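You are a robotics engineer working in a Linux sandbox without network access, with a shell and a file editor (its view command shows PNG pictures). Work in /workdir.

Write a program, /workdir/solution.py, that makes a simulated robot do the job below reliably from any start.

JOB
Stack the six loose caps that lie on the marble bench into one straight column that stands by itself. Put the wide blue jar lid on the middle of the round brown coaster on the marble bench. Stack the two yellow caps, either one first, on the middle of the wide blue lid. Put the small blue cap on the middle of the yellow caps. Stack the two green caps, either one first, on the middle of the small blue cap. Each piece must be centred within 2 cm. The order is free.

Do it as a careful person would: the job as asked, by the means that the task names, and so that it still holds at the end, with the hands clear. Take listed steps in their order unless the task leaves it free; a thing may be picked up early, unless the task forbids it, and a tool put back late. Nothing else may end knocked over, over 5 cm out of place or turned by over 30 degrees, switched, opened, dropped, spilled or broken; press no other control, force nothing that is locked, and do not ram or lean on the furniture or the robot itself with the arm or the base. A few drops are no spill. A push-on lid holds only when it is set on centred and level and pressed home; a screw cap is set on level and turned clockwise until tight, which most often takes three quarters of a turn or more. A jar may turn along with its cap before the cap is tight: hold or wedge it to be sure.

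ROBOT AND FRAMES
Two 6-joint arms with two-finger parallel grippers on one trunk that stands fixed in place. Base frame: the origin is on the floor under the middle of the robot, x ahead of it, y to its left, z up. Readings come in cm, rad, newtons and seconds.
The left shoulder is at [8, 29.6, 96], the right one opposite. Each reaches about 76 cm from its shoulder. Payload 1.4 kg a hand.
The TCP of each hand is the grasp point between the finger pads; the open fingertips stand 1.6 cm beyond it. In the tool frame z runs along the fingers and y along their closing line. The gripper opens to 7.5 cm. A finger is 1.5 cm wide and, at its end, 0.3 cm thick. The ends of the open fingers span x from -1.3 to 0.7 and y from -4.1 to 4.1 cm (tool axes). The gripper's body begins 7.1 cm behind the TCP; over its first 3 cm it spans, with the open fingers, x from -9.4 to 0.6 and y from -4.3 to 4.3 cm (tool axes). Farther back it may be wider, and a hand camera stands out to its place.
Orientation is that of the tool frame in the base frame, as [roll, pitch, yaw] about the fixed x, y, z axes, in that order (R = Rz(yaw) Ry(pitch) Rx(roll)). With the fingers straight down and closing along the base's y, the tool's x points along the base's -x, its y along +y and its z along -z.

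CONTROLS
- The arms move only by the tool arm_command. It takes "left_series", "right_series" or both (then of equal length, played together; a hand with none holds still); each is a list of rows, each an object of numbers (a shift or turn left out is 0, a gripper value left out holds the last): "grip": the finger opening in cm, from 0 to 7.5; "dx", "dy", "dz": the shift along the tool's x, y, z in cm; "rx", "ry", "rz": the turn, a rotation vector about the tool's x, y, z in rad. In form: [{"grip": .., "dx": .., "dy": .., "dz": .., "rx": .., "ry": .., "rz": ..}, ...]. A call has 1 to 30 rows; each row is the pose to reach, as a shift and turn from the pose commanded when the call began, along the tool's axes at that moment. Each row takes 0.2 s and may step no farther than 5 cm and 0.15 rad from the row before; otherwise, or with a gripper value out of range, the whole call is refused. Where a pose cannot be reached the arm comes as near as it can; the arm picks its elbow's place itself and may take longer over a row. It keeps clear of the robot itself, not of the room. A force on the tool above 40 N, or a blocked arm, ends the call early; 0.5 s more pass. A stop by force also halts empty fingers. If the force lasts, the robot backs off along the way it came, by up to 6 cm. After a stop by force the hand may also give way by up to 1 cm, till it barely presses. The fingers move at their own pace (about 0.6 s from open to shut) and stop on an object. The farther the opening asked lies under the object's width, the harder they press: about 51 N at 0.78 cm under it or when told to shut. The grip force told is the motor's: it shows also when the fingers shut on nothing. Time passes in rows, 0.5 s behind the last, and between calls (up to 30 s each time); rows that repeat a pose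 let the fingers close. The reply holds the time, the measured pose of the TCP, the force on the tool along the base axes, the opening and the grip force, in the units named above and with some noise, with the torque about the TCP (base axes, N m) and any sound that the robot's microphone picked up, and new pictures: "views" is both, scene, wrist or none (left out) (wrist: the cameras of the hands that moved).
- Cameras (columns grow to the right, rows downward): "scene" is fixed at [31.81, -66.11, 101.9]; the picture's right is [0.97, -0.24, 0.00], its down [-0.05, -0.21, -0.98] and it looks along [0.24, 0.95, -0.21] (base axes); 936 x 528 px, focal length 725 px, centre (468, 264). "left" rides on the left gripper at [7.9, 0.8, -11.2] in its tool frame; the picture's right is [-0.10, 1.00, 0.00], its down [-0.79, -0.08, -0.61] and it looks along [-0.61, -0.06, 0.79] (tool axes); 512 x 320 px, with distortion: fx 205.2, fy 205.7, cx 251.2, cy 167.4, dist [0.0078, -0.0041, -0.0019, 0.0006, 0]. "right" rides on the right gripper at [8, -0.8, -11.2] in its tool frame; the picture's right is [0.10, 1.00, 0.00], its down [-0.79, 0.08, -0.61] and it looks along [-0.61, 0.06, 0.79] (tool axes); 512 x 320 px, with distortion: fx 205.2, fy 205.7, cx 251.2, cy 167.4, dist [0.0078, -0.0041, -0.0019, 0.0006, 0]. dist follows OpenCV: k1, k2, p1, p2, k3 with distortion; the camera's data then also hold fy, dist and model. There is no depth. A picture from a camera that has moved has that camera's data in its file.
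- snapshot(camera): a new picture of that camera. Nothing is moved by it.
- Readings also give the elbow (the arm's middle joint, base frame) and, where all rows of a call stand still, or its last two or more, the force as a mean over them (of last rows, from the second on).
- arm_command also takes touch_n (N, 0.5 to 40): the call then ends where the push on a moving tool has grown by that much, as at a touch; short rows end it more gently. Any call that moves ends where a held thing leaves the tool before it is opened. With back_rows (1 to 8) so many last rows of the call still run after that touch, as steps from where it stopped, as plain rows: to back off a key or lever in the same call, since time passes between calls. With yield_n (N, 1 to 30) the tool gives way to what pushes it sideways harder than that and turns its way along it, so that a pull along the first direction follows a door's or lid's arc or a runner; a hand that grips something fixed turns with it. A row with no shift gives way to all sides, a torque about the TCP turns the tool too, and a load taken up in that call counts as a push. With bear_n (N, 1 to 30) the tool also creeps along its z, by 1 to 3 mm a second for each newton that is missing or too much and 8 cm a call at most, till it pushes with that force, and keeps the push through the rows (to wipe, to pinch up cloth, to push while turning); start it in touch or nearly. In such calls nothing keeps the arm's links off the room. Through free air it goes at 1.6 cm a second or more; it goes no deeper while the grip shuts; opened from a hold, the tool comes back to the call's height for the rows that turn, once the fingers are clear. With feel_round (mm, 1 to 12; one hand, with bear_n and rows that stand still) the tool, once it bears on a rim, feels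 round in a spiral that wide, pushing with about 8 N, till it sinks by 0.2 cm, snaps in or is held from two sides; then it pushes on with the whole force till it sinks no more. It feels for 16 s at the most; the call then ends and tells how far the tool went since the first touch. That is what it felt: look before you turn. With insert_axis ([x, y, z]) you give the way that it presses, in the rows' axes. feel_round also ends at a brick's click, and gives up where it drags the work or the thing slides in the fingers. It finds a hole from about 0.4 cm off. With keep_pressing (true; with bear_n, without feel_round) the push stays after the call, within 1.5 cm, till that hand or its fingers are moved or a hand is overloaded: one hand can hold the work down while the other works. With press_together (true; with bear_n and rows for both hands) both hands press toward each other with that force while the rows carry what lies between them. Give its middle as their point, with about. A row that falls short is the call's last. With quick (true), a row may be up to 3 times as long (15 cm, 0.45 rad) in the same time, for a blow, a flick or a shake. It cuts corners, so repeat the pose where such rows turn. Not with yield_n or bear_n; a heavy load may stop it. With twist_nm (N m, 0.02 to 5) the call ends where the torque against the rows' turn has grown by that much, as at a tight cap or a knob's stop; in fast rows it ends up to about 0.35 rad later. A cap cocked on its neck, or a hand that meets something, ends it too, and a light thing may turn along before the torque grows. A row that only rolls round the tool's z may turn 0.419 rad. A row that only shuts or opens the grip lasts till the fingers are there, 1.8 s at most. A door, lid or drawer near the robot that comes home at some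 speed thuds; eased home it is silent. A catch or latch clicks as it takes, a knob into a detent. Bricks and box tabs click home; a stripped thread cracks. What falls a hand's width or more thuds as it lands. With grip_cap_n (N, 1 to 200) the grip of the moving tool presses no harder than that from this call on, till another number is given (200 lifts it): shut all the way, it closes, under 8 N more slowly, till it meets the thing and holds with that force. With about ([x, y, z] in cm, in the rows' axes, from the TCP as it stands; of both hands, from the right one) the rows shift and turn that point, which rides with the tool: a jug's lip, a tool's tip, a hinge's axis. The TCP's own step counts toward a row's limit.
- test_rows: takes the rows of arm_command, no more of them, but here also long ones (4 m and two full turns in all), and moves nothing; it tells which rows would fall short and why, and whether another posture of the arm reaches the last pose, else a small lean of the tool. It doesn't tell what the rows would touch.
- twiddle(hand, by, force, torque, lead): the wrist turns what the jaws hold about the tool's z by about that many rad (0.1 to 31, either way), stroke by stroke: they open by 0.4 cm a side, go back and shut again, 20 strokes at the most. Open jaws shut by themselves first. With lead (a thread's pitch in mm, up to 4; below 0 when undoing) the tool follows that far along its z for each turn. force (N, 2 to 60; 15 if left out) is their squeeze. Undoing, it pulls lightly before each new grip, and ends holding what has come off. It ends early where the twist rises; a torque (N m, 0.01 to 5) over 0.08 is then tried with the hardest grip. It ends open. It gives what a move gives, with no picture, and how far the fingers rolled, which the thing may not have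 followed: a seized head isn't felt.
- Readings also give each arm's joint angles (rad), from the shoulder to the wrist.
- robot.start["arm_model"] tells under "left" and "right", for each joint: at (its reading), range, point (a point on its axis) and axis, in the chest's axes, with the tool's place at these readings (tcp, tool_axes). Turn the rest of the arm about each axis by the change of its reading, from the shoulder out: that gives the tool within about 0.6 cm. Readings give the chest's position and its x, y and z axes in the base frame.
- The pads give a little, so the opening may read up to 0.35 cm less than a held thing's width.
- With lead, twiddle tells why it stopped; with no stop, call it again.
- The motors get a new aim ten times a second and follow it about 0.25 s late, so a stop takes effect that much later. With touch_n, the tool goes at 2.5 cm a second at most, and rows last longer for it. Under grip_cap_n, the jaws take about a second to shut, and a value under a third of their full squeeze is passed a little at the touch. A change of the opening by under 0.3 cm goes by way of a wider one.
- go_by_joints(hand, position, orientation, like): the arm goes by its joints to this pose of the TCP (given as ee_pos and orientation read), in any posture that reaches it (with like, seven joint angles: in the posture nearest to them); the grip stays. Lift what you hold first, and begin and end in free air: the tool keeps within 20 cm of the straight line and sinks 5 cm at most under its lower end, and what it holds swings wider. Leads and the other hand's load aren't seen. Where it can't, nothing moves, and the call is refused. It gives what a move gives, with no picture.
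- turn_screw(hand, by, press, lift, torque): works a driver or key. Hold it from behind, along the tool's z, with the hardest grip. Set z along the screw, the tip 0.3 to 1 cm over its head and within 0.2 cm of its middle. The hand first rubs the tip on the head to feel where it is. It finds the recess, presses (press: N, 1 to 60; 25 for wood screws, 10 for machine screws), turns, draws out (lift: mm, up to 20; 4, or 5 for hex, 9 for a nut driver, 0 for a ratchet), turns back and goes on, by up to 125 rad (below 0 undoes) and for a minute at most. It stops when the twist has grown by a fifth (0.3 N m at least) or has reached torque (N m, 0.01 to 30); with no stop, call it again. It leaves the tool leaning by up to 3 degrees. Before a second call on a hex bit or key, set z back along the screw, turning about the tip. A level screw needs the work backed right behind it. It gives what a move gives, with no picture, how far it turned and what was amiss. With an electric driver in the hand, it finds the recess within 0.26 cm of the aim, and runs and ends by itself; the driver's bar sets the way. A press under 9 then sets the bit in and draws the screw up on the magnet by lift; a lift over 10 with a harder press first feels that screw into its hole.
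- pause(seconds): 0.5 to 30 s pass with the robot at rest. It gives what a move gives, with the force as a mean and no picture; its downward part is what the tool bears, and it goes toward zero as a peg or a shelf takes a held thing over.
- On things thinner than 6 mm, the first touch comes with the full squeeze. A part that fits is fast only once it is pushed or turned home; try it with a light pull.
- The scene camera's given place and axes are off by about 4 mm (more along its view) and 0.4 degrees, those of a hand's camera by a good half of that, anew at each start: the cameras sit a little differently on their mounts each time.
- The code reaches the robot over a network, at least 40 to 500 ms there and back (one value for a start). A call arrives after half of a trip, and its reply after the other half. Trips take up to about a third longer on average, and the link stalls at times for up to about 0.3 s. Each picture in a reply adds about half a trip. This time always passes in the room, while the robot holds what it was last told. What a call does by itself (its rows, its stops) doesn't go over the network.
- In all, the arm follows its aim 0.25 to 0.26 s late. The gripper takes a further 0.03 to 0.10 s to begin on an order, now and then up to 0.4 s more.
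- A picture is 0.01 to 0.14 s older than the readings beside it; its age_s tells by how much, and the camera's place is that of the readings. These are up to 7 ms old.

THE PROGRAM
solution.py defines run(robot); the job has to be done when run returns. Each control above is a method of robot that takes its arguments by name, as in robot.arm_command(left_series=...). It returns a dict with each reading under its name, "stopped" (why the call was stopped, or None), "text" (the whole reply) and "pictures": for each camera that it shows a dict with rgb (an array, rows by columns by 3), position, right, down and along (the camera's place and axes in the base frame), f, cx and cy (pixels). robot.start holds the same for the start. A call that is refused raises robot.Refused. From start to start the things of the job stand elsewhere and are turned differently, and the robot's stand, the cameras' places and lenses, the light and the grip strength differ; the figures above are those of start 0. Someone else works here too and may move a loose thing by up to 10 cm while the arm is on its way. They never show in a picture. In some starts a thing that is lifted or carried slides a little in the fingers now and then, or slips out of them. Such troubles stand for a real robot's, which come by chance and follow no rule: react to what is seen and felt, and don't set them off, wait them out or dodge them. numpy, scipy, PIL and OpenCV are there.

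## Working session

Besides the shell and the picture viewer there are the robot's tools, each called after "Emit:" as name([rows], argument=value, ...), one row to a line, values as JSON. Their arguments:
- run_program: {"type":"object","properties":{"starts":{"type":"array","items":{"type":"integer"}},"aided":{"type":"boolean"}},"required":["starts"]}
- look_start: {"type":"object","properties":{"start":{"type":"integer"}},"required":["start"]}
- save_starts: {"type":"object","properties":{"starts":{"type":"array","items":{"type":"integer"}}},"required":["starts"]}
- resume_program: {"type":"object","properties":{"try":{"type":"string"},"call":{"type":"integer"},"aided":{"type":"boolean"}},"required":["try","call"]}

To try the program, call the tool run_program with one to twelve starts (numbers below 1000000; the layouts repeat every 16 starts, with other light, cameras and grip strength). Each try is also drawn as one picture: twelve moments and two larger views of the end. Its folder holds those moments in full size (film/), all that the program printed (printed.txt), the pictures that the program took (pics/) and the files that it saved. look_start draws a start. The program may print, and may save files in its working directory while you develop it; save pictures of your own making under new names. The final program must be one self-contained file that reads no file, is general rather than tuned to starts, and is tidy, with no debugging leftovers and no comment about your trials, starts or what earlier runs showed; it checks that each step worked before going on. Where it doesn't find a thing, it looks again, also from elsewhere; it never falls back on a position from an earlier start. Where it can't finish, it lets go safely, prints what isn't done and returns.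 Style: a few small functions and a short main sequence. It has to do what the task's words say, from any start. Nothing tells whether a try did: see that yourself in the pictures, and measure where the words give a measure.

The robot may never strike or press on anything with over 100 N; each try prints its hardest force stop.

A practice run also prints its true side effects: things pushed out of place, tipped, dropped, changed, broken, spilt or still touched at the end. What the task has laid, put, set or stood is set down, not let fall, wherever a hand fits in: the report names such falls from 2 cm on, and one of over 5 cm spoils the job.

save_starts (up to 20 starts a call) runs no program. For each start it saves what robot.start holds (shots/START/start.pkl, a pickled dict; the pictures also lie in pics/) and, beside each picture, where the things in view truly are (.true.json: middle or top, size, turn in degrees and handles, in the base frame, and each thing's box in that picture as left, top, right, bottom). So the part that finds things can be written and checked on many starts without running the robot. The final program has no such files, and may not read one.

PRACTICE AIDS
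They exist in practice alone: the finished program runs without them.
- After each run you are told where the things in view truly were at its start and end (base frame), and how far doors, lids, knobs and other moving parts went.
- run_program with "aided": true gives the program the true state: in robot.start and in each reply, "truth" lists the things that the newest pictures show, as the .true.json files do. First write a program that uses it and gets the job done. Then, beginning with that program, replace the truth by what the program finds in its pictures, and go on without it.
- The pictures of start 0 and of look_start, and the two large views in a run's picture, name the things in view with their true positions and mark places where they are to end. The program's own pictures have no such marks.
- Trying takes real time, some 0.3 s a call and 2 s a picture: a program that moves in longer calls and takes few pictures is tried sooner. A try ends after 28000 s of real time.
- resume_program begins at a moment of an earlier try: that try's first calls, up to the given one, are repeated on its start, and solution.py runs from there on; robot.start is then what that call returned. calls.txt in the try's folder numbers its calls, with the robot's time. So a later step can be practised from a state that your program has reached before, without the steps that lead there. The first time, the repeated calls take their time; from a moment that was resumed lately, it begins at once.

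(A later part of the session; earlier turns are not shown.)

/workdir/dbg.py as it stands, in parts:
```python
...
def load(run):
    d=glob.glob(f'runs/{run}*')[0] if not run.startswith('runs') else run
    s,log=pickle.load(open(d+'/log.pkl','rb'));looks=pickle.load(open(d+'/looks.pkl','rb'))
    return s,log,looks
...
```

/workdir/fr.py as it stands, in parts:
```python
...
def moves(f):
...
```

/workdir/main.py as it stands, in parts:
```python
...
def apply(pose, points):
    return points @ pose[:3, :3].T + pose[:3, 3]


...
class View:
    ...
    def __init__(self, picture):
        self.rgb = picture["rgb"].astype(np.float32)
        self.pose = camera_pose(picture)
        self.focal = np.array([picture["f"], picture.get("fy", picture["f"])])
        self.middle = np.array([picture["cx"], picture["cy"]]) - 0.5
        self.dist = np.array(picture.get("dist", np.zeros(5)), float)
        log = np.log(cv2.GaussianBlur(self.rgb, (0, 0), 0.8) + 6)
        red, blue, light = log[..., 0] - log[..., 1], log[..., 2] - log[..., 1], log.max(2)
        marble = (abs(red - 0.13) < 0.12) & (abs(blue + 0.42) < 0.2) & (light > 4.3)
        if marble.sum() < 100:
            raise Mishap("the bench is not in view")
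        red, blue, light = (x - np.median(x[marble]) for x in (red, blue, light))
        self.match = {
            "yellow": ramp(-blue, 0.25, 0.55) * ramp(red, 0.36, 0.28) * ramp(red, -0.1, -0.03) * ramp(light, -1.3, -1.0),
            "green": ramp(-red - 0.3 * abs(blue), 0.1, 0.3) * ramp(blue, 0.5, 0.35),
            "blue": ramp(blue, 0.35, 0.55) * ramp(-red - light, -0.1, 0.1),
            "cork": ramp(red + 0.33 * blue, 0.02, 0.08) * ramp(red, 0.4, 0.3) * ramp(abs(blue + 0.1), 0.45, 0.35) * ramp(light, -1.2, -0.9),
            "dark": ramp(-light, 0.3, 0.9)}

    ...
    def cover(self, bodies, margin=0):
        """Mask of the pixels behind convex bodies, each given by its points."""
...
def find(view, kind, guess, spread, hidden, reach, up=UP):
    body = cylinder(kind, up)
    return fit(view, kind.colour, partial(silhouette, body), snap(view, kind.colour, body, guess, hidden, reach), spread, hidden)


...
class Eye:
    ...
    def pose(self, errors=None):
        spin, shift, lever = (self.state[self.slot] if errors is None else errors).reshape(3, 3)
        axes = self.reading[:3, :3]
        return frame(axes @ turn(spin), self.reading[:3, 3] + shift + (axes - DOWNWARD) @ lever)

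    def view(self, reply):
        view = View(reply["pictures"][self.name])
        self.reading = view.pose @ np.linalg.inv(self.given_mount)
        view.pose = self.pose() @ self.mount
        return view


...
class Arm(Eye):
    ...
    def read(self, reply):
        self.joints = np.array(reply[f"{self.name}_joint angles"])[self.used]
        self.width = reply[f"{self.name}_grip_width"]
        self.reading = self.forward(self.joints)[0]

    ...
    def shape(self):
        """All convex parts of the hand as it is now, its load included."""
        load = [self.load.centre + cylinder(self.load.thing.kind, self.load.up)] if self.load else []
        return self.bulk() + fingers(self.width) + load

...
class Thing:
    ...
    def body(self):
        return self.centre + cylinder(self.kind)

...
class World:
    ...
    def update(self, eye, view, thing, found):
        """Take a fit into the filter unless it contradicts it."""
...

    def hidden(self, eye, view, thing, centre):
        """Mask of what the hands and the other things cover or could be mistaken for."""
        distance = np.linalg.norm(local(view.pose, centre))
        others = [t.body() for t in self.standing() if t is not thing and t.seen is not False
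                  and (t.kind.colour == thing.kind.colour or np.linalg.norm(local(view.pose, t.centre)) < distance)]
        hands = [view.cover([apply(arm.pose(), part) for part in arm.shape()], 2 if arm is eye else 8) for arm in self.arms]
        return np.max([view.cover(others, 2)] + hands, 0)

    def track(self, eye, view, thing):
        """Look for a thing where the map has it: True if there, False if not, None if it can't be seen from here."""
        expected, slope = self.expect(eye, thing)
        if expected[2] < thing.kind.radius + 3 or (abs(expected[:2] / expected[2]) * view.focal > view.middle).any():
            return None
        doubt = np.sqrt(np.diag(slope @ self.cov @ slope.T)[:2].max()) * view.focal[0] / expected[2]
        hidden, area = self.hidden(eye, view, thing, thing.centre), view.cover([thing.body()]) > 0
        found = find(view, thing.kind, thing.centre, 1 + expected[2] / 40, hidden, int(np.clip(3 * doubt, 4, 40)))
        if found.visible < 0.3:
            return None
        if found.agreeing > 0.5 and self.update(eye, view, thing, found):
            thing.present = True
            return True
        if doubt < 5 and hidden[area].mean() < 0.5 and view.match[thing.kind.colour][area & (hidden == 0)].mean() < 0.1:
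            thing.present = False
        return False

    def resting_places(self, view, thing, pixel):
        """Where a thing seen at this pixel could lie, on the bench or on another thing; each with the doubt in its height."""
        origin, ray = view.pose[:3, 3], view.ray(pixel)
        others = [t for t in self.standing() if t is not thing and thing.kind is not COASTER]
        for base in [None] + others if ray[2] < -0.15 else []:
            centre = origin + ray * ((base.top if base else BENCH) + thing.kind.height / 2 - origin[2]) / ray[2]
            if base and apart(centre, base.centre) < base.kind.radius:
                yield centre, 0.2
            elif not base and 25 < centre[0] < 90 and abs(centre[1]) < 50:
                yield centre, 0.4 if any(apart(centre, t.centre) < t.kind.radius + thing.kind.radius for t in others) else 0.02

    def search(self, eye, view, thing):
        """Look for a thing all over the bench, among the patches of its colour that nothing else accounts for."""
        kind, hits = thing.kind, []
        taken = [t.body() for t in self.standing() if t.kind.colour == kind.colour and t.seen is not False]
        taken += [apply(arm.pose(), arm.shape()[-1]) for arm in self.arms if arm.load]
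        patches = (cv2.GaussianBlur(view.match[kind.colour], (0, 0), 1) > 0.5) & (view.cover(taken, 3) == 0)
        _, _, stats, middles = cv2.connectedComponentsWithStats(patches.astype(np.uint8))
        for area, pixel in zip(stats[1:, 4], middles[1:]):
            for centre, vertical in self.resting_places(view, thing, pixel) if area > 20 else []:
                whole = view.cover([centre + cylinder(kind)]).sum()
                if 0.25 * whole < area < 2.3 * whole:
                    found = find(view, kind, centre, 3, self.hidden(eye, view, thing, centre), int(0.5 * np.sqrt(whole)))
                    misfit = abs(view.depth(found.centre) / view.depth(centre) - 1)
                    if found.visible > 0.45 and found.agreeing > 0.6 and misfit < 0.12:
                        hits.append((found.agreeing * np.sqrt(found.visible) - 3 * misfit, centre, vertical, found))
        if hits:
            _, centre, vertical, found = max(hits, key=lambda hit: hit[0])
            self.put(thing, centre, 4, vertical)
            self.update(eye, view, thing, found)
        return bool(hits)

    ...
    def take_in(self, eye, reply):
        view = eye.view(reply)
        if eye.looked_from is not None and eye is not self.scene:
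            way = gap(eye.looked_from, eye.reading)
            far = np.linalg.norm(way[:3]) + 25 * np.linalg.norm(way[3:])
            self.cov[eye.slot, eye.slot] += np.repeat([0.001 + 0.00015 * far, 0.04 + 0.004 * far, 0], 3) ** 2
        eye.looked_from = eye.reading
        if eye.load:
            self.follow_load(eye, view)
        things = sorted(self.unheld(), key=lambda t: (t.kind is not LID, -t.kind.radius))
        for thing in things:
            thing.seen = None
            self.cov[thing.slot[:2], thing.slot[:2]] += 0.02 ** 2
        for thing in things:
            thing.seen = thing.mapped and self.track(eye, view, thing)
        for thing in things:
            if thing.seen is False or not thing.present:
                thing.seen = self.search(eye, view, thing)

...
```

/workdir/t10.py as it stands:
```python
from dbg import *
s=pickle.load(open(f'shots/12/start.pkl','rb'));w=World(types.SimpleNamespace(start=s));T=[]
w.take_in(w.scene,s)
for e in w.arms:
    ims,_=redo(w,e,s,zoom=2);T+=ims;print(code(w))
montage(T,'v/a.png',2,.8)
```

View /workdir/v/a.png

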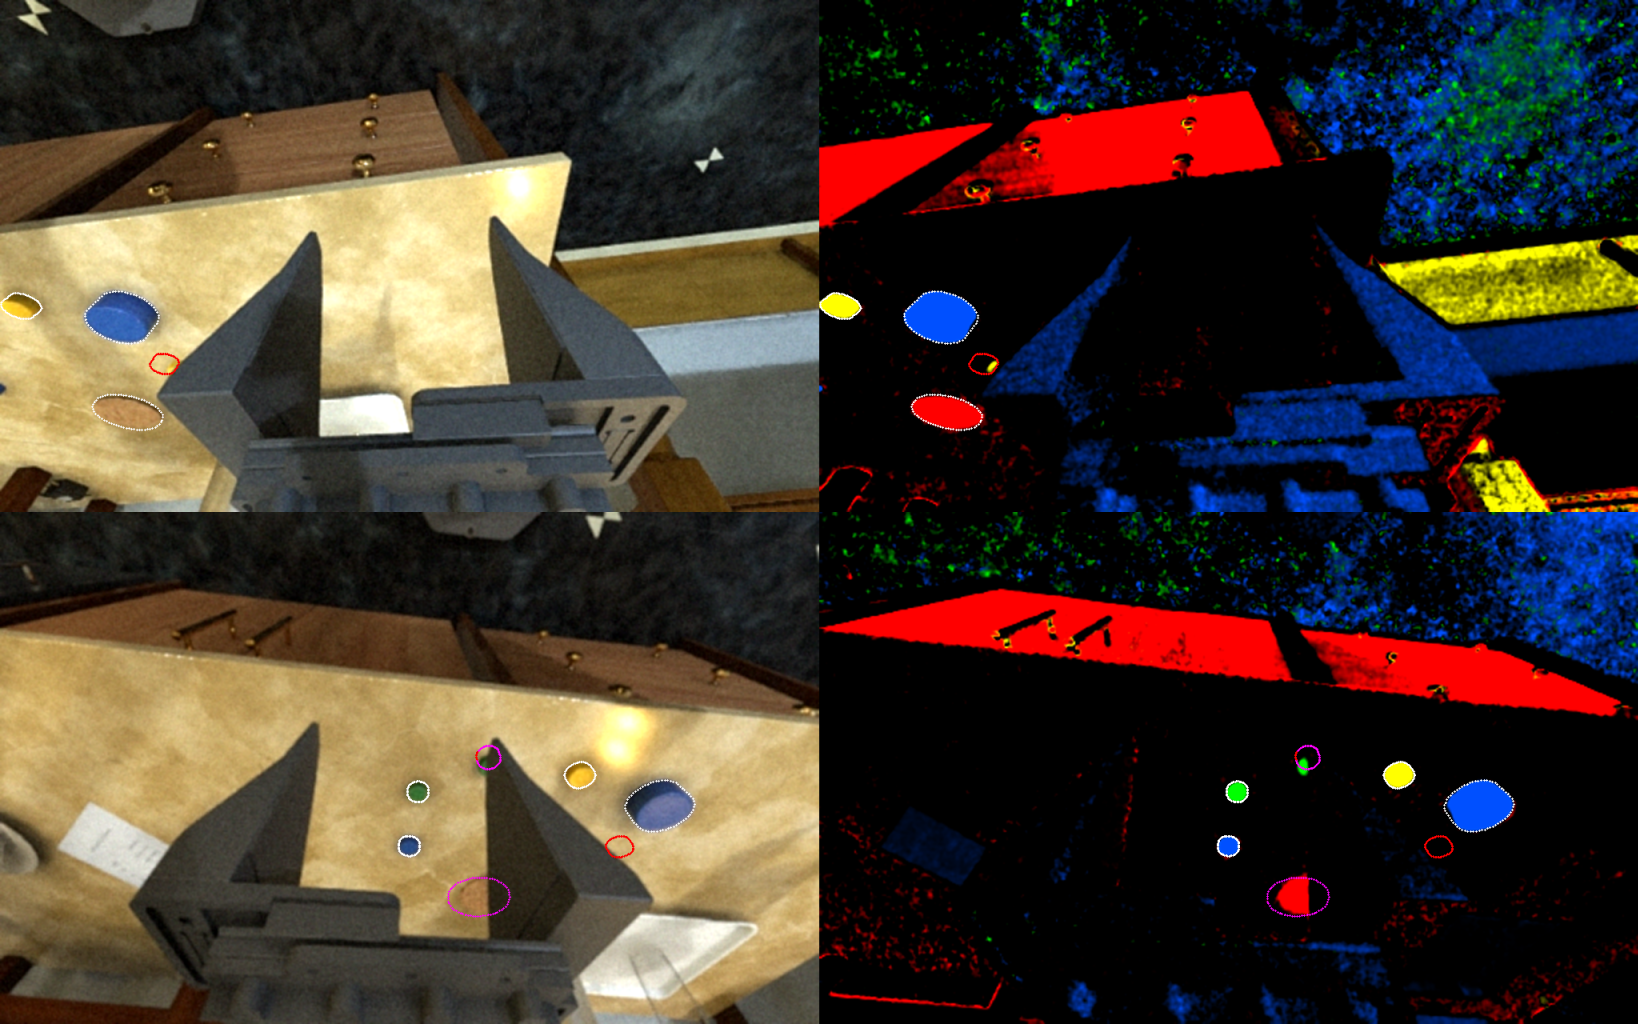

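```bash
cd /workdir && python3 - <<'E'
s=open('main.py').read()
s=s.replace('''    def hidden(self, eye, view, thing, centre):''','''    def hidden(self, view, thing, centre):''')
s=s.replace('''        hands = [view.cover([apply(arm.pose(), part) for part in arm.shape()], 2 if arm is eye else 8) for arm in self.arms]
        return np.max([view.cover(others, 2)] + hands, 0)
''','''        return np.maximum(view.cover(others, 2), view.hands)
''')
a=s.index('        doubt = np.sqrt(np.diag(slope @ self.cov');b=s.index('    def resting_places')
s=s[:a]+'''        doubt = np.sqrt(np.diag(slope @ self.cov @ slope.T)[:2].max()) * view.focal[0] / expected[2]
        hidden, reach = self.hidden(view, thing, thing.centre), int(np.clip(3 * doubt, 5, 40))
        found = find(view, thing.kind, thing.centre, 1 + expected[2] / 40, hidden, reach)
        if found.visible < 0.3:
            return None
        if found.agreeing > 0.5 and self.update(eye, view, thing, found):
            thing.present = True
            return True
        area, around = view.cover([thing.body()]) > hidden, view.cover([thing.body()], reach) > 0
        if area.sum() > 40 and view.hands[around].mean() < 0.05 and view.match[thing.kind.colour][area].mean() < 0.1:
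            thing.present = False
        return False

'''+s[b:]
s=s.replace("self.hidden(eye, view, thing, centre)","self.hidden(view, thing, centre)")
s=s.replace('''        eye.looked_from = eye.reading
        if eye.load:''','''        eye.looked_from = eye.reading
        view.hands = np.maximum(*(view.cover([apply(arm.pose(), part) for part in arm.shape()], 2 if arm is eye else 8) for arm in self.arms))
        if eye.load:''')
s=s.replace('''        self.dist = np.array(picture.get("dist", np.zeros(5)), float)
''','''        self.dist = np.array(picture.get("dist", np.zeros(5)), float)
        self.hands = self.cover([])
''')
open('main.py','w').write(s)
E
sed -i 's#shots/12#shots/5#' t10.py; python3 t10.py; cat main.py dev.py > solution.py
```

```text
    wide blue lid guess [48.57 15.14 73.3 ] fit-guess [ 0.22 -1.44 -1.76] vis 1.00 agr 1.00 reach 31 depth 1.032
    coaster guess [66.   -1.01 72.3 ] fit-guess [-0.09  1.07  0.35] vis 0.78 agr 0.92 reach 7 depth 0.994
    yellow cap guess [60.37 14.83 72.65] fit-guess [-1.24 -1.28 -0.93] vis 0.33 agr 0.00 reach 5 depth 1.000
    small blue cap guess [ 60.22 -14.98  72.65] fit-guess [ 1.9  -2.69 -1.72] vis 1.00 agr 1.00 reach 5 depth 1.044
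    green cap guess [ 50.25 -14.95  72.55] fit-guess [ 0.9  -1.73 -1.03] vis 1.00 agr 1.00 reach 5 depth 1.027
    green cap guess [45.27 -6.92 72.55] fit-guess [ 0.74 -1.49 -1.03] vis 1.00 agr 1.00 reach 5 depth 1.027
    yellow cap guess [45.26  3.94 72.65] fit-guess [ 1.67 -2.48 -2.28] vis 1.00 agr 1.00 reach 7 depth 1.060
XXX!XXX
    wide blue lid guess [48.38 14.87 73.3 ] fit-guess [0.87 1.5  1.13] vis 1.00 agr 1.00 reach 31 depth 0.993
    coaster guess [65.96 -1.08 72.3 ] fit-guess [-1.21 -0.72  0.57] vis 0.53 agr 0.85 reach 12 depth 0.975
    yellow cap guess [45.31  4.   72.65] fit-guess [ 0.78  1.12 -1.93] vis 1.00 agr 0.97 reach 7 depth 1.057
    small blue cap guess [ 60.12 -14.99  72.65] fit-guess [ 1.39 -0.21 -1.38] vis 1.00 agr 1.00 reach 5 depth 1.044
    green cap guess [ 50.11 -14.97  72.55] fit-guess [ 0.26  0.01 -0.72] vis 1.00 agr 1.00 reach 5 depth 1.019
    green cap guess [45.02 -6.95 72.55] fit-guess [ 0.3   0.17 -0.66] vis 1.00 agr 1.00 reach 5 depth 1.020
XXX!XXX
```

```bash
cd /workdir && python3 - <<'E'
s=open('main.py').read()
s=s.replace('''if t.kind.colour == kind.colour and t.seen is not False]
        taken +=''','''if t.kind.colour == kind.colour and t is not thing]
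        taken +=''')
s=s.replace('''        for thing in things:
            if thing.seen is False or not thing.present:
''','''        for thing in sorted(things, key=lambda t: (-t.kind.radius, t.present)):
            if thing.seen is False or not thing.present:
''')
open('main.py','w').write(s)
E
python3 t10.py | tail -1; cat main.py dev.py > solution.py
```

```text
XX-XXXX
```

Emit:
run_program(starts=[8,0], aided=true)

```text
start 8: the program ran to its end; ended at 212 s after 174 calls; force stops 0; side effects: none; picture: runs/009_start8/film.png
truly, at the start (base frame, cm): lid middle [43.0, 15.0, 73.3], turned -90.0 degrees; coaster middle [52.8, -3.3, 72.3], turned 15.0 degrees; lid middle [55.0, 15.0, 72.6], turned -90.0 degrees; lid middle [40.0, 4.0, 72.6], turned -90.0 degrees; lid middle [55.0, -15.0, 72.6], turned -90.0 degrees; lid middle [40.0, -7.0, 72.5], turned -90.0 degrees; lid middle [45.0, -15.0, 72.5], turned -90.0 degrees; drinking glass middle [78.6, 33.1, 79.0], turned -90.0 degrees; steel flask middle [82.6, 12.5, 86.6], turned -87.0 degrees
truly, at the end (base frame, cm): lid middle [52.9, -3.3, 73.9], turned -104.0 degrees; coaster middle [52.8, -3.3, 72.3], turned 15.0 degrees; lid middle [52.7, -3.3, 77.1], turned -109.0 degrees; lid middle [52.8, -3.5, 75.8], turned -104.0 degrees; lid middle [52.6, -3.5, 78.4], turned -77.0 degrees; lid middle [53.1, -3.3, 79.6], turned -94.0 degrees; lid middle [52.8, -3.5, 80.7], turned -80.0 degrees
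truly, parts that move: top chest drawer slides from 0 (shut) to 343 (open) mm: 0 at the start, 0 to 0 on the way, 0 at the end; middle chest drawer slides from 0 (shut) to 343 (open) mm: 0 at the start, 0 to 0 on the way, 0 at the end
Done.

start 0: the program ran to its end; ended at 302 s after 201 calls; force stops 0; side effects: none; picture: runs/009_start0/film.png
truly, at the start (base frame, cm): lid middle [53.0, 20.0, 73.3], turned -90.0 degrees; coaster middle [73.2, 6.7, 72.3], turned 91.0 degrees; lid middle [65.0, 20.0, 72.6], turned -90.0 degrees; lid middle [50.0, 9.0, 72.6], turned -90.0 degrees; lid middle [65.0, -10.0, 72.6], turned -90.0 degrees; lid middle [50.0, -2.0, 72.5], turned -90.0 degrees; lid middle [55.0, -10.0, 72.5], turned -90.0 degrees
truly, at the end (base frame, cm): lid middle [73.8, 6.4, 73.9], turned -98.0 degrees; coaster middle [73.2, 6.7, 72.3], turned 91.0 degrees; lid middle [73.3, 6.7, 75.8], turned -99.0 degrees; lid middle [72.9, 6.9, 77.1], turned -83.0 degrees; lid middle [73.4, 6.9, 78.4], turned -69.0 degrees; lid middle [72.8, 7.1, 80.7], turned -70.0 degrees; lid middle [73.0, 7.1, 79.6], turned -68.0 degrees
truly, parts that move: top chest drawer slides from 0 (shut) to 343 (open) mm: 0 at the start, 0 to 0 on the way, 0 at the end; middle chest drawer slides from 0 (shut) to 343 (open) mm: 0 at the start, 0 to 0 on the way, 0 at the end; left low cupboard door turns from 0 (shut) to 108 (open) degrees: 0 at the start, 0 to 0 on the way, 0 at the end
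Done.
```

```bash
cd /workdir; cut -c1-170 runs/009_start0/trace.txt
```

```text
  look#0 scene CLYYBGG    found C[73.29  6.98 72.3 ] found L[53.  20.5 73.3] found Y[65.06 20.49 72.65] found Y[49.96  9.28 72.65] found B[65.05 -9.77 72.65] found G[50. 
  look#6 left CLYYBGG [46.86 11.2  90.74]   
  look#8 left CLYYBGG [46.82 11.39 85.18]   
CAL left [-1.87  3.88  1.33] [-0.16 -0.17  0.51  1.58 -0.21 -0.75] mount [  8.21   0.52 -11.3 ]
  look#12 right CLYYBGG [47.49 -2.25 90.74]   
  look#14 right CLYYBGG [47.26 -2.31 86.05]   
CAL right [ 0.33 -0.31  0.24] [-0.1   0.17  0.2  -0.13 -0.01 -0.38] mount [  8.24  -0.68 -11.35]
PICK #14 t=30.0 wide blue lid [52.92 20.32 73.3 ] left tilt 52 swing 0
    grip#18 7.5 -> 7.51
  look#19 scene CLYYBGG    
  look#20 left CLYYBGG [50.13 21.02 78.24]   
    mv#21 miss [ 0. -0.  2.] q3 2.31
  look#22 left CL.YBGG [50.53 20.69 76.73]   
    mv#23 miss [ 1. -0.  1.] q3 2.25
  look#24 left .L.YB.G [51.78 20.49 74.61]   
    grip#25 0.0 -> 6.4
  look#27 left C^.YB.G [51.84 20.55 76.8 ] load [0.42 0.   1.77] pitch 52 w 6.4 est-true [0.05 0.23 0.08] tilt 0 
SET #27 [73.12  6.98 73.9 ] tilt 52 swing 0
  look#29 scene C^YYBGG    
  look#30 left C^..B.. [70.09  8.09 78.73] load [ 0.86 -0.    1.89] pitch 52 w 6.36 est-true [ 0.11  0.27 -0.  ] tilt 0 
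    mv#31 miss [-1. -1. -1.] q3 0.82
  look#32 left C^..... [71.17  7.71 77.78] load [ 0.84 -0.    1.97] pitch 52 w 6.36 est-true [0.26 0.27 0.02] tilt 0 
    mv#33 miss [ 1. -1.  1.] q3 0.73
  look#34 left C^..... [71.7   7.58 76.61] load [ 0.85 -0.    1.95] pitch 52 w 6.36 est-true [ 0.37  0.35 -0.05] tilt 0 
    mv#35 miss [-3.  1. -6.] q3 0.61
    mv#36 miss [-1. -1.  1.] q3 0.71
    mv#37 miss [-1.  0. -2.] q3 0.62
    grip#38 7.5 -> 7.51
  look#41 scene CLYYBGG    
  look#42 left CL..B.. [69.73  8.19 80.97]   
MAP 2 C[73.53  7.04 72.3 ] L[73.13  7.07 73.91] Y[65.2  20.34 72.65] Y[50.13  9.11 72.65] B[65.32 -9.9  72.65] G[50.17 -1.97 72.55] G[55.23 -9.98 72.55]
PICK #42 t=70.1 yellow cap [65.2  20.34 72.65] left tilt 52 swing 0
    grip#44 5.6 -> 5.66
  look#45 scene CLYYBGG    
  look#46 left CLY.B.. [61.96 20.65 77.17]   
    mv#47 miss [-2.  2. -1.] q3 1.70
  look#48 left CLY.... [63.43 20.66 75.75]   
    mv#49 miss [0. 1. 0.] q3 1.62
  look#50 left CLY.... [64.41 20.49 73.63]   
    grip#51 0.0 -> 3.03
  look#53 left CL^.... [64.42 20.55 75.68] load [ 0.36 -0.03  1.39] pitch 52 w 3.03 est-true [0.58 0.38 0.03] tilt 1 
SET #53 [73.16  7.05 75.86] tilt 52 swing -0
  look#55 scene CL^YBGG    
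  look#56 left CL^.B.. [70.49  8.18 80.54] load [ 0.36 -0.03  1.33] pitch 52 w 3.03 est-true [0.77 0.09 0.04] tilt 0 
    mv#57 miss [-0. -1.  1.] q3 0.86
  look#58 left CL^.... [71.34  7.87 78.87] load [ 0.4  -0.03  1.29] pitch 52 w 3.03 est-true [0.77 0.09 0.07] tilt 0 
    mv#59 miss [ 0. -2.  2.] q3 0.77
  look#60 left CL^.... [71.94  7.68 77.73] load [ 0.39 -0.03  1.3 ] pitch 52 w 3.03 est-true [0.87 0.19 0.04] tilt 0 
    mv#61 miss [-0. -1.  0.] q3 0.67
    grip#62 5.6 -> 5.66
  look#65 scene CLYYBGG    
  look#66 left CLY.B.. [69.84  8.35 81.59]   
MAP 3 C[73.78  6.98 72.3 ] L[73.36  7.   73.91] Y[73.02  7.29 75.87] Y[50.32  9.14 72.65] B[65.45 -9.98 72.65] G[50.34 -1.97 72.55] G[ 55.38 -10.02  72.55]
PICK #66 t=100.8 yellow cap [50.32  9.14 72.65] left tilt 52 swing -0
    grip#68 5.6 -> 5.66
  look#69 scene CLYYBGG    
  look#70 left CL.YBGG [47.44 10.56 77.38]   
    mv#71 miss [-2.  2.  1.] q3 2.25
  look#72 left CL.YBGG [48.75  9.87 75.64]   
    mv#73 miss [-2.  1.  0.] q3 2.19
  look#74 left CL.Y.G. [49.74  9.37 73.65]   
    grip#75 0.0 -> 3.07
  look#77 left CLY^BGG [49.62  9.44 75.63] load [ 0.57 -0.02  1.14] pitch 53 w 3.07 est-true [ 0.6  -0.01  0.08] tilt 1 
SET #77 [73.19  7.17 77.2 ] tilt 53 swing 0
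  look#80 scene CLY^BGG    
  look#81 left CLY^B.. [70.51  8.   81.84] load [ 0.55 -0.03  1.19] pitch 53 w 3.07 est-true [0.87 0.18 0.08] tilt 1 
    mv#82 miss [ 1. -0.  1.] q3 0.83
  look#83 left CLY^... [71.37  7.89 80.27] load [ 0.61 -0.03  1.1 ] pitch 53 w 3.07 est-true [0.92 0.21 0.12] tilt 1 
    mv#84 miss [2. 1. 2.] q3 0.71
  look#85 left CLY^... [72.09  7.61 79.03] load [ 0.62 -0.03  1.07] pitch 53 w 3.07 est-true [0.91 0.13 0.09] tilt 1 
    mv#86 miss [ 1.  2. -1.] q3 0.61
    grip#87 5.6 -> 5.59
  look#90 scene CLYYBGG    
  look#91 left CLYYB.. [70.26  8.17 83.59]   
MAP 4 C[73.89  6.93 72.3 ] L[73.53  6.92 73.91] Y[73.1   7.22 75.91] Y[72.82  7.31 77.2 ] B[ 65.58 -10.04  72.65] G[50.42 -2.11 72.55] G[ 55.48 -10.11  72.54]
PICK #91 t=134.1 small blue cap [ 65.58 -10.04  72.65] right tilt 46 swing 0
    grip#95 5.6 -> 5.59
  look#96 scene ....BGG    
  look#97 right CLYYB.G [ 63.14 -11.06  77.58]   
    mv#98 miss [ 0. -0.  1.] q3 1.28
  look#99 right CLYYB.G [ 64.01 -10.61  75.83]   
    mv#100 miss [ 2.  2. -1.] q3 1.20
  look#101 right CLYYB.G [ 64.69 -10.37  73.72]   
    grip#102 0.0 -> 3.07
  look#104 right CLYY^.G [ 64.63 -10.37  75.5 ] load [0.12 0.04 1.37] pitch 46 w 3.07 est-true [ 0.66 -0.05  0.05] tilt 0 
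SET #104 [65.89 -5.92 72.65] tilt 46 swing -0
  look#107 scene CL..^GG    
  look#108 right CLYY^.. [62.97 -7.11 77.06] load [0.23 0.02 1.24] pitch 46 w 3.07 est-true [ 0.64 -0.02  0.13] tilt 0 
    mv#109 miss [2. 2. 2.] q3 1.16
  look#110 right CLYY^.G [63.94 -6.77 75.47] load [0.25 0.   1.2 ] pitch 46 w 3.03 est-true [ 0.57 -0.12  0.05] tilt 0 
    mv#111 miss [ 2. -1.  2.] q3 1.08
  look#112 right CLYY^.. [64.71 -6.32 74.38] load [0.17 0.02 1.3 ] pitch 46 w 3.03 est-true [0.65 0.1  0.05] tilt 0 
    mv#113 miss [-1.  0. -2.] q3 1.02
    grip#114 5.6 -> 5.66
  look#117 scene C...BGG    
  look#118 right CLY.B.. [62.42 -7.35 78.49]   
MAP 4 C[73.89  6.92 72.3 ] L[73.61  6.88 73.9 ] Y[73.11  7.23 75.92] Y[72.66  7.39 77.22] B[66.02 -5.91 72.65] G[50.45 -2.13 72.55] G[ 55.49 -10.12  72.54]
PICK #118 t=176.8 small blue cap [66.02 -5.91 72.65] left tilt 52 swing 0
    grip#122 5.6 -> 5.59
  look#123 scene CLYYBGG    
  look#124 left CLYYB.G [63.52 -4.46 77.42]   
    mv#125 miss [ 1. -2.  0.] q3 0.97
  look#126 left CLYyB.G [64.28 -4.76 75.68]   
    mv#127 miss [-0. -1.  1.] q3 0.82
  look#128 left CLY.B.G [65.34 -5.47 73.59]   
    grip#129 0.0 -> 3.07
  look#131 left CLYY^.G [64.95 -5.27 75.03] load [-0.04 -0.02  1.64] pitch 52 w 3.07 est-true [ 0.94 -0.26 -0.08] tilt 1 
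SET #131 [73.1   7.21 78.55] tilt 52 swing 0
  look#134 scene CLYY^GG    
  look#135 left CLYY^.. [69.75  8.48 82.98] load [-0.1  -0.01  1.75] pitch 52 w 3.07 est-true [1.   0.12 0.06] tilt 0 
    mv#136 miss [-3.  4. -5.] q3 0.91
  look#137 left CLYY^.. [71.08  7.95 82.28] load [-0.06 -0.01  1.71] pitch 52 w 3.03 est-true [0.9  0.08 0.01] tilt 2 
    mv#138 miss [ 1. -0.  2.] q3 0.85
  look#139 left CLYY^.. [71.22  8.01 80.26] load [-0.05 -0.01  1.65] pitch 52 w 3.03 est-true [0.87 0.08 0.08] tilt 1 
    mv#140 miss [-0. -1. -1.] q3 0.76
    grip#141 5.6 -> 5.66
  look#144 scene CLY.BGG    
  look#145 left CLY.B.. [68.91  8.65 83.99]   
MAP 5 C[73.88  6.85 72.3 ] L[73.63  6.87 73.89] Y[73.17  7.16 75.92] Y[72.72  7.36 77.24] B[73.04  7.33 78.54] G[50.49 -2.14 72.55] G[ 55.56 -10.15  72.54]
PICK #145 t=220.0 green cap [ 55.56 -10.15  72.54] left tilt 52 swing 0
    grip#147 5.1 -> 5.11
  look#148 scene CLY.BGG    
  look#149 left .....GG [53.09 -8.16 76.8 ]   
    mv#150 miss [-2. -0. -1.] q3 1.46
  look#151 left .....GG [54.23 -9.15 75.45]   
    mv#152 miss [-0.  1. -0.] q3 1.38
  look#153 left .....GG [55.   -9.74 73.68]   
    grip#154 0.0 -> 2.63
  look#156 left .....G^ [54.71 -9.51 75.38] load [ 0.32 -0.05  1.43] pitch 52 w 2.63 est-true [ 0.78 -0.32  0.03] tilt 1 
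SET #156 [73.14  7.18 79.74] tilt 52 swing 0
  look#159 scene CLY.BG^    
  look#160 left .LY.B.^ [70.12  8.26 84.5 ] load [ 0.32 -0.03  1.44] pitch 52 w 2.63 est-true [0.78 0.04 0.14] tilt 1 
    mv#161 miss [2. 0. 3.] q3 0.82
  look#162 left CLY.B.^ [70.98  8.   82.63] load [ 0.35 -0.02  1.38] pitch 52 w 2.63 est-true [0.68 0.11 0.2 ] tilt 1 
    mv#163 miss [ 2. -1.  2.] q3 0.71
  look#164 left CLY.B.^ [71.61  7.89 81.39] load [ 0.39 -0.02  1.32] pitch 52 w 2.63 est-true [0.73 0.1  0.15] tilt 1 
    mv#165 miss [-1. -0. -4.] q3 0.59
    mv#166 miss [ 0. -1.  0.] q3 0.59
    grip#167 5.1 -> 5.11
  look#170 scene CLY.BGG    
  look#171 left .LY.B.G [69.48  8.47 85.92]   
MAP 6 C[73.93  6.83 72.3 ] L[73.76  6.78 73.89] Y[73.26  7.1  75.93] Y[72.77  7.33 77.24] B[73.11  7.27 78.54] G[50.53 -2.08 72.55] G[72.88  7.41 79.72]
PICK #171 t=255.2 green cap [50.53 -2.08 72.55] left tilt 52 swing 0
    grip#173 5.1 -> 5.11
  look#174 scene CLY.BGG    
  look#175 left CLYY.GG [48.17 -0.17 77.26]   
    mv#176 miss [-0.  0.  2.] q3 1.97
  look#177 left CLYYBGG [48.96 -0.93 75.36]   
    mv#178 miss [-0.  1. -0.] q3 1.91
  look#179 left CLYY.GG [49.93 -1.68 73.64]   
    grip#180 0.0 -> 2.63
  look#182 left CLYY.^G [49.79 -1.63 75.62] load [ 0.38 -0.03  1.24] pitch 52 w 2.63 est-true [ 0.57 -0.18  0.05] tilt 1 
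SET #182 [73.18  7.17 80.88] tilt 52 swing 0
  look#184 scene CLY.B^G    
  look#185 left .LY.B^G [70.19  7.88 85.48] load [ 0.54 -0.    1.32] pitch 52 w 2.63 est-true [0.65 0.15 0.24] tilt 0 
    mv#186 miss [1. 0. 1.] q3 0.78
  look#187 left .LY.B^G [71.21  7.78 83.87] load [0.6 0.  1.2] pitch 52 w 2.63 est-true [0.55 0.19 0.26] tilt 1 
    mv#188 miss [ 1. -1.  2.] q3 0.68
  look#189 left .LY.B^G [71.98  7.63 82.81] load [ 0.63 -0.    1.12] pitch 52 w 2.63 est-true [0.55 0.17 0.22] tilt 0 
    mv#190 miss [ -7.   4. -23.] q3 0.52
    mv#191 miss [ -4.   1. -11.] q3 0.63
    mv#192 miss [ 0.  2. -2.] q3 0.53
    mv#193 miss [-4.  0. -2.] q3 0.53
    grip#194 5.1 -> 5.11
  look#197 scene CLY.BGG    
  look#198 left .LY.BGG [69.39  8.49 86.56]   
MAP 7 C[73.97  6.83 72.3 ] L[73.98  6.7  73.89] Y[73.45  7.04 75.92] Y[72.82  7.26 77.24] B[73.36  7.21 78.53] G[73.32  7.16 80.84] G[73.    7.43 79.79]
  look#201 scene CLY.BGG    
END 301.1 cpu 9
```

```bash
cd /workdir && python3 - <<'E'
from fr import *
f='runs/009_start0/log.pkl'
s,log=pickle.load(open(f,'rb'))
for m in moves(f):
    if m['i'] in (33,35,36,37,134,133,136,138,163,165,166,186,188,190,191,192,193,194):
        r=log[m['i']-1][2]
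        print('%3d'%m['i'],'%2d'%len(m['path']),'q',np.round(m['q'],2).tolist(),'da',(m['a']-m['a0'])[:4]*1e3,'dq',(m['q']-m['q0'])[:4]*1e3,'lead',(m['a']-m['q'])*1e3,m['f'],r['time_s'])
print(log[189][2]['text']);print(log[189][1])
E
```

```text
 33  2 q [0.33, 1.35, 0.73, 0.08, 1.55, 0.03] da [  -4.1   67.6  -94.6   28.1] dq [  -1.0   66.0  -87.0   25.0] lead [  -1.4   16.2  -18.8   14.1   -4.1   -7.1] [-11.1, 4.2, 0.6] 61.0
 35  2 q [0.33, 1.42, 0.61, 0.12, 1.55, 0.03] da [  -3.6   80.0 -127.0   47.9] dq [  -2.0   71.0 -124.0   36.0] lead [  -3.0   25.2  -21.7   26.0   -6.2   -8.3] [-14.3, 5.1, 2.5] 63.0
 36  2 q [0.33, 1.36, 0.71, 0.09, 1.54, 0.02] da [   0.2 -103.4  134.0  -56.8] dq [  -2.0  -59.0   98.0  -21.0] lead [  -0.8  -19.2   14.3   -9.8   -2.0   -4.3] [11.9, -4.5, -2.4] 64.5
 37  2 q [0.33, 1.42, 0.62, 0.11, 1.54, 0.02] da [   6.0  105.4 -136.1   58.8] dq [   2.0   58.0  -87.0   19.0] lead [   3.2   28.2  -34.8   30.0    3.1    2.1] [-8.4, 2.7, 1.2] 65.8
133  9 q [0.33, 1.09, 0.98, 0.11, 1.56, 0.03] da [-216.7 -200.6  140.7   13.6] dq [-219.0 -197.0  138.0   26.0] lead [  -0.9  -23.2   -0.7   -3.5    2.7    1.4] [-9.1, 2.3, -1.3] 208.5
136  2 q [0.33, 1.16, 0.91, 0.09, 1.55, 0.03] da [   6.5  105.7  -80.3  -17.1] dq [   6.0   66.0  -75.0  -23.0] lead [  -0.4   16.5   -6.0    2.4   -2.3   -6.0] [-8.5, 3.0, 0.8] 211.2
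138  3 q [0.33, 1.22, 0.85, 0.11, 1.56, 0.04] da [   4.4   62.2  -69.8   33.0] dq [   1.0   63.0  -60.0   19.0] lead [   3.0   15.7  -15.9   16.4    5.0    1.8] [-14.5, 5.6, 1.9] 213.6
163  2 q [0.33, 1.26, 0.71, 0.22, 1.55, 0.03] da [   7.5   71.6 -100.9   28.5] dq [   0.0   76.0 -115.0   45.0] lead [   4.2   11.0   -2.9   -2.9    3.4    0.5] [-4.1, 2.7, -0.3] 247.6
165  2 q [0.33, 1.33, 0.6, 0.24, 1.56, 0.03] da [   4.6   82.5 -130.0   47.6] dq [   4.0   70.0 -112.0   18.0] lead [   4.7   23.5  -20.9   26.7    7.1   -5.6] [-15.4, 4.8, 2.7] 249.6
166  1 q [0.33, 1.33, 0.59, 0.26, 1.56, 0.03] da [   0.4   -3.6   13.6   -3.7] dq [   0.0    4.0   -2.0   12.0] lead [   5.1   15.9   -5.3   11.0    7.8    1.6] [-9.2, 3.4, 0.9] 250.8
186  3 q [0.33, 1.18, 0.78, 0.2, 1.55, 0.02] da [  -6.0   89.3 -113.9   23.9] dq [  -5.0   91.0 -122.0   30.0] lead [  -4.3   11.5   -3.2    5.1   -3.3   -6.0] [8.5, -3.8, 1.1] 278.9
188  2 q [0.33, 1.26, 0.68, 0.23, 1.55, 0.02] da [  -0.6   81.6 -120.8   39.9] dq [  -2.0   75.0 -101.0   26.0] lead [  -2.9   18.1  -23.1   19.0    0.3   -3.1] [-14.3, 3.1, 0.8] 281.0
190  2 q [0.33, 1.32, 0.52, 0.26, 1.56, 0.03] da [   7.4   92.2 -148.5   58.1] dq [   4.0   68.0 -162.0   38.0] lead [   0.5   42.3   -9.6   39.1    3.7    0.8] [-13.7, 4.4, 3.1] 283.0
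191  3 q [0.33, 1.26, 0.63, 0.24, 1.55, 0.02] da [  -7.2 -106.6  135.3  -61.6] dq [  -4.0  -60.0  110.0  -21.0] lead [  -2.7   -4.3   15.7   -1.5   -0.8   -3.3] [-5.1, 1.5, 0.4] 284.7
192  3 q [0.33, 1.35, 0.52, 0.28, 1.56, 0.02] da [   7.2  108.8 -135.4   63.8] dq [   4.0   81.0 -102.0   40.0] lead [   0.5   23.5  -17.6   22.3    1.8    2.8] [-14.2, 4.7, 1.4] 286.7
193  1 q [0.33, 1.35, 0.53, 0.26, 1.56, 0.02] da [  -7.2   -5.0   35.4  -17.1] dq [  -4.0    3.0    7.0  -27.0] lead [  -2.7   15.5   10.7   32.2   -5.8    2.8] [12.0, -4.3, 1.8] 287.8
194  2 q [0.33, 1.35, 0.52, 0.26, 1.56, 0.02] da [   0.0    0.0    0.0    0.0] dq [   2.0   -2.0  -10.0    3.0] lead [  -4.7   17.5   20.7   29.2   -7.8    2.8] [3.0, -0.3, 0.7] 289.7
time_s: 283.0
left_ee_pos: [73.24, 6.54, 85.58]
left_orientation: [-3.083, 1.033, 2.863]
left_ft_force: [-13.7, 4.4, 3.1]
left_torque: [-0.03, -0.08, -0.05]
left_grip_width: 2.63
left_finger_force: 18.9
left_joint angles: [0.33, 1.325, 0.0, 0.517, 0.265, 1.555, 0.026]
left_elbow: [32.11, 21.01, 102.4]
right_ee_pos: [32.82, -35.8, 100.9]
right_orientation: [3.14, 0.358, 2.927]
right_ft_force: [0.1, 0.9, 0.3]
right_torque: [-0.06, -0.05, 0.0]
right_grip_width: 5.66
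right_finger_force: 0.0
right_joint angles: [-0.215, -0.148, 0.0, 1.847, 1.086, 1.569, 0.0]
right_elbow: [4.1, -29.59, 122.11]
left joints allow a turn about the tool's z of: [2.094, -1.92]
chest position: [-0.01, -0.0, 95.99]
chest axes: [[1.0, 0.0, 0.0], [0.0, 1.0, 0.0], [0.0, 0.0, 1.0]]
{'left_series': [{'dx': 0.300955045657055, 'dy': -0.3876665261629879, 'dz': 0.56600711608873, 'rx': -0.0009157590632579706, 'ry': 0.002624088319791961, 'rz': -0.002948042167496369}, {'dx': 0.4112306941025325, 'dy': -0.41197910524102105, 'dz': 1.1366307991643525, 'rx': -0.0004115321741833465, 'ry': 0.0018685878764036132, 'rz': -0.002685530297577638}]}
```

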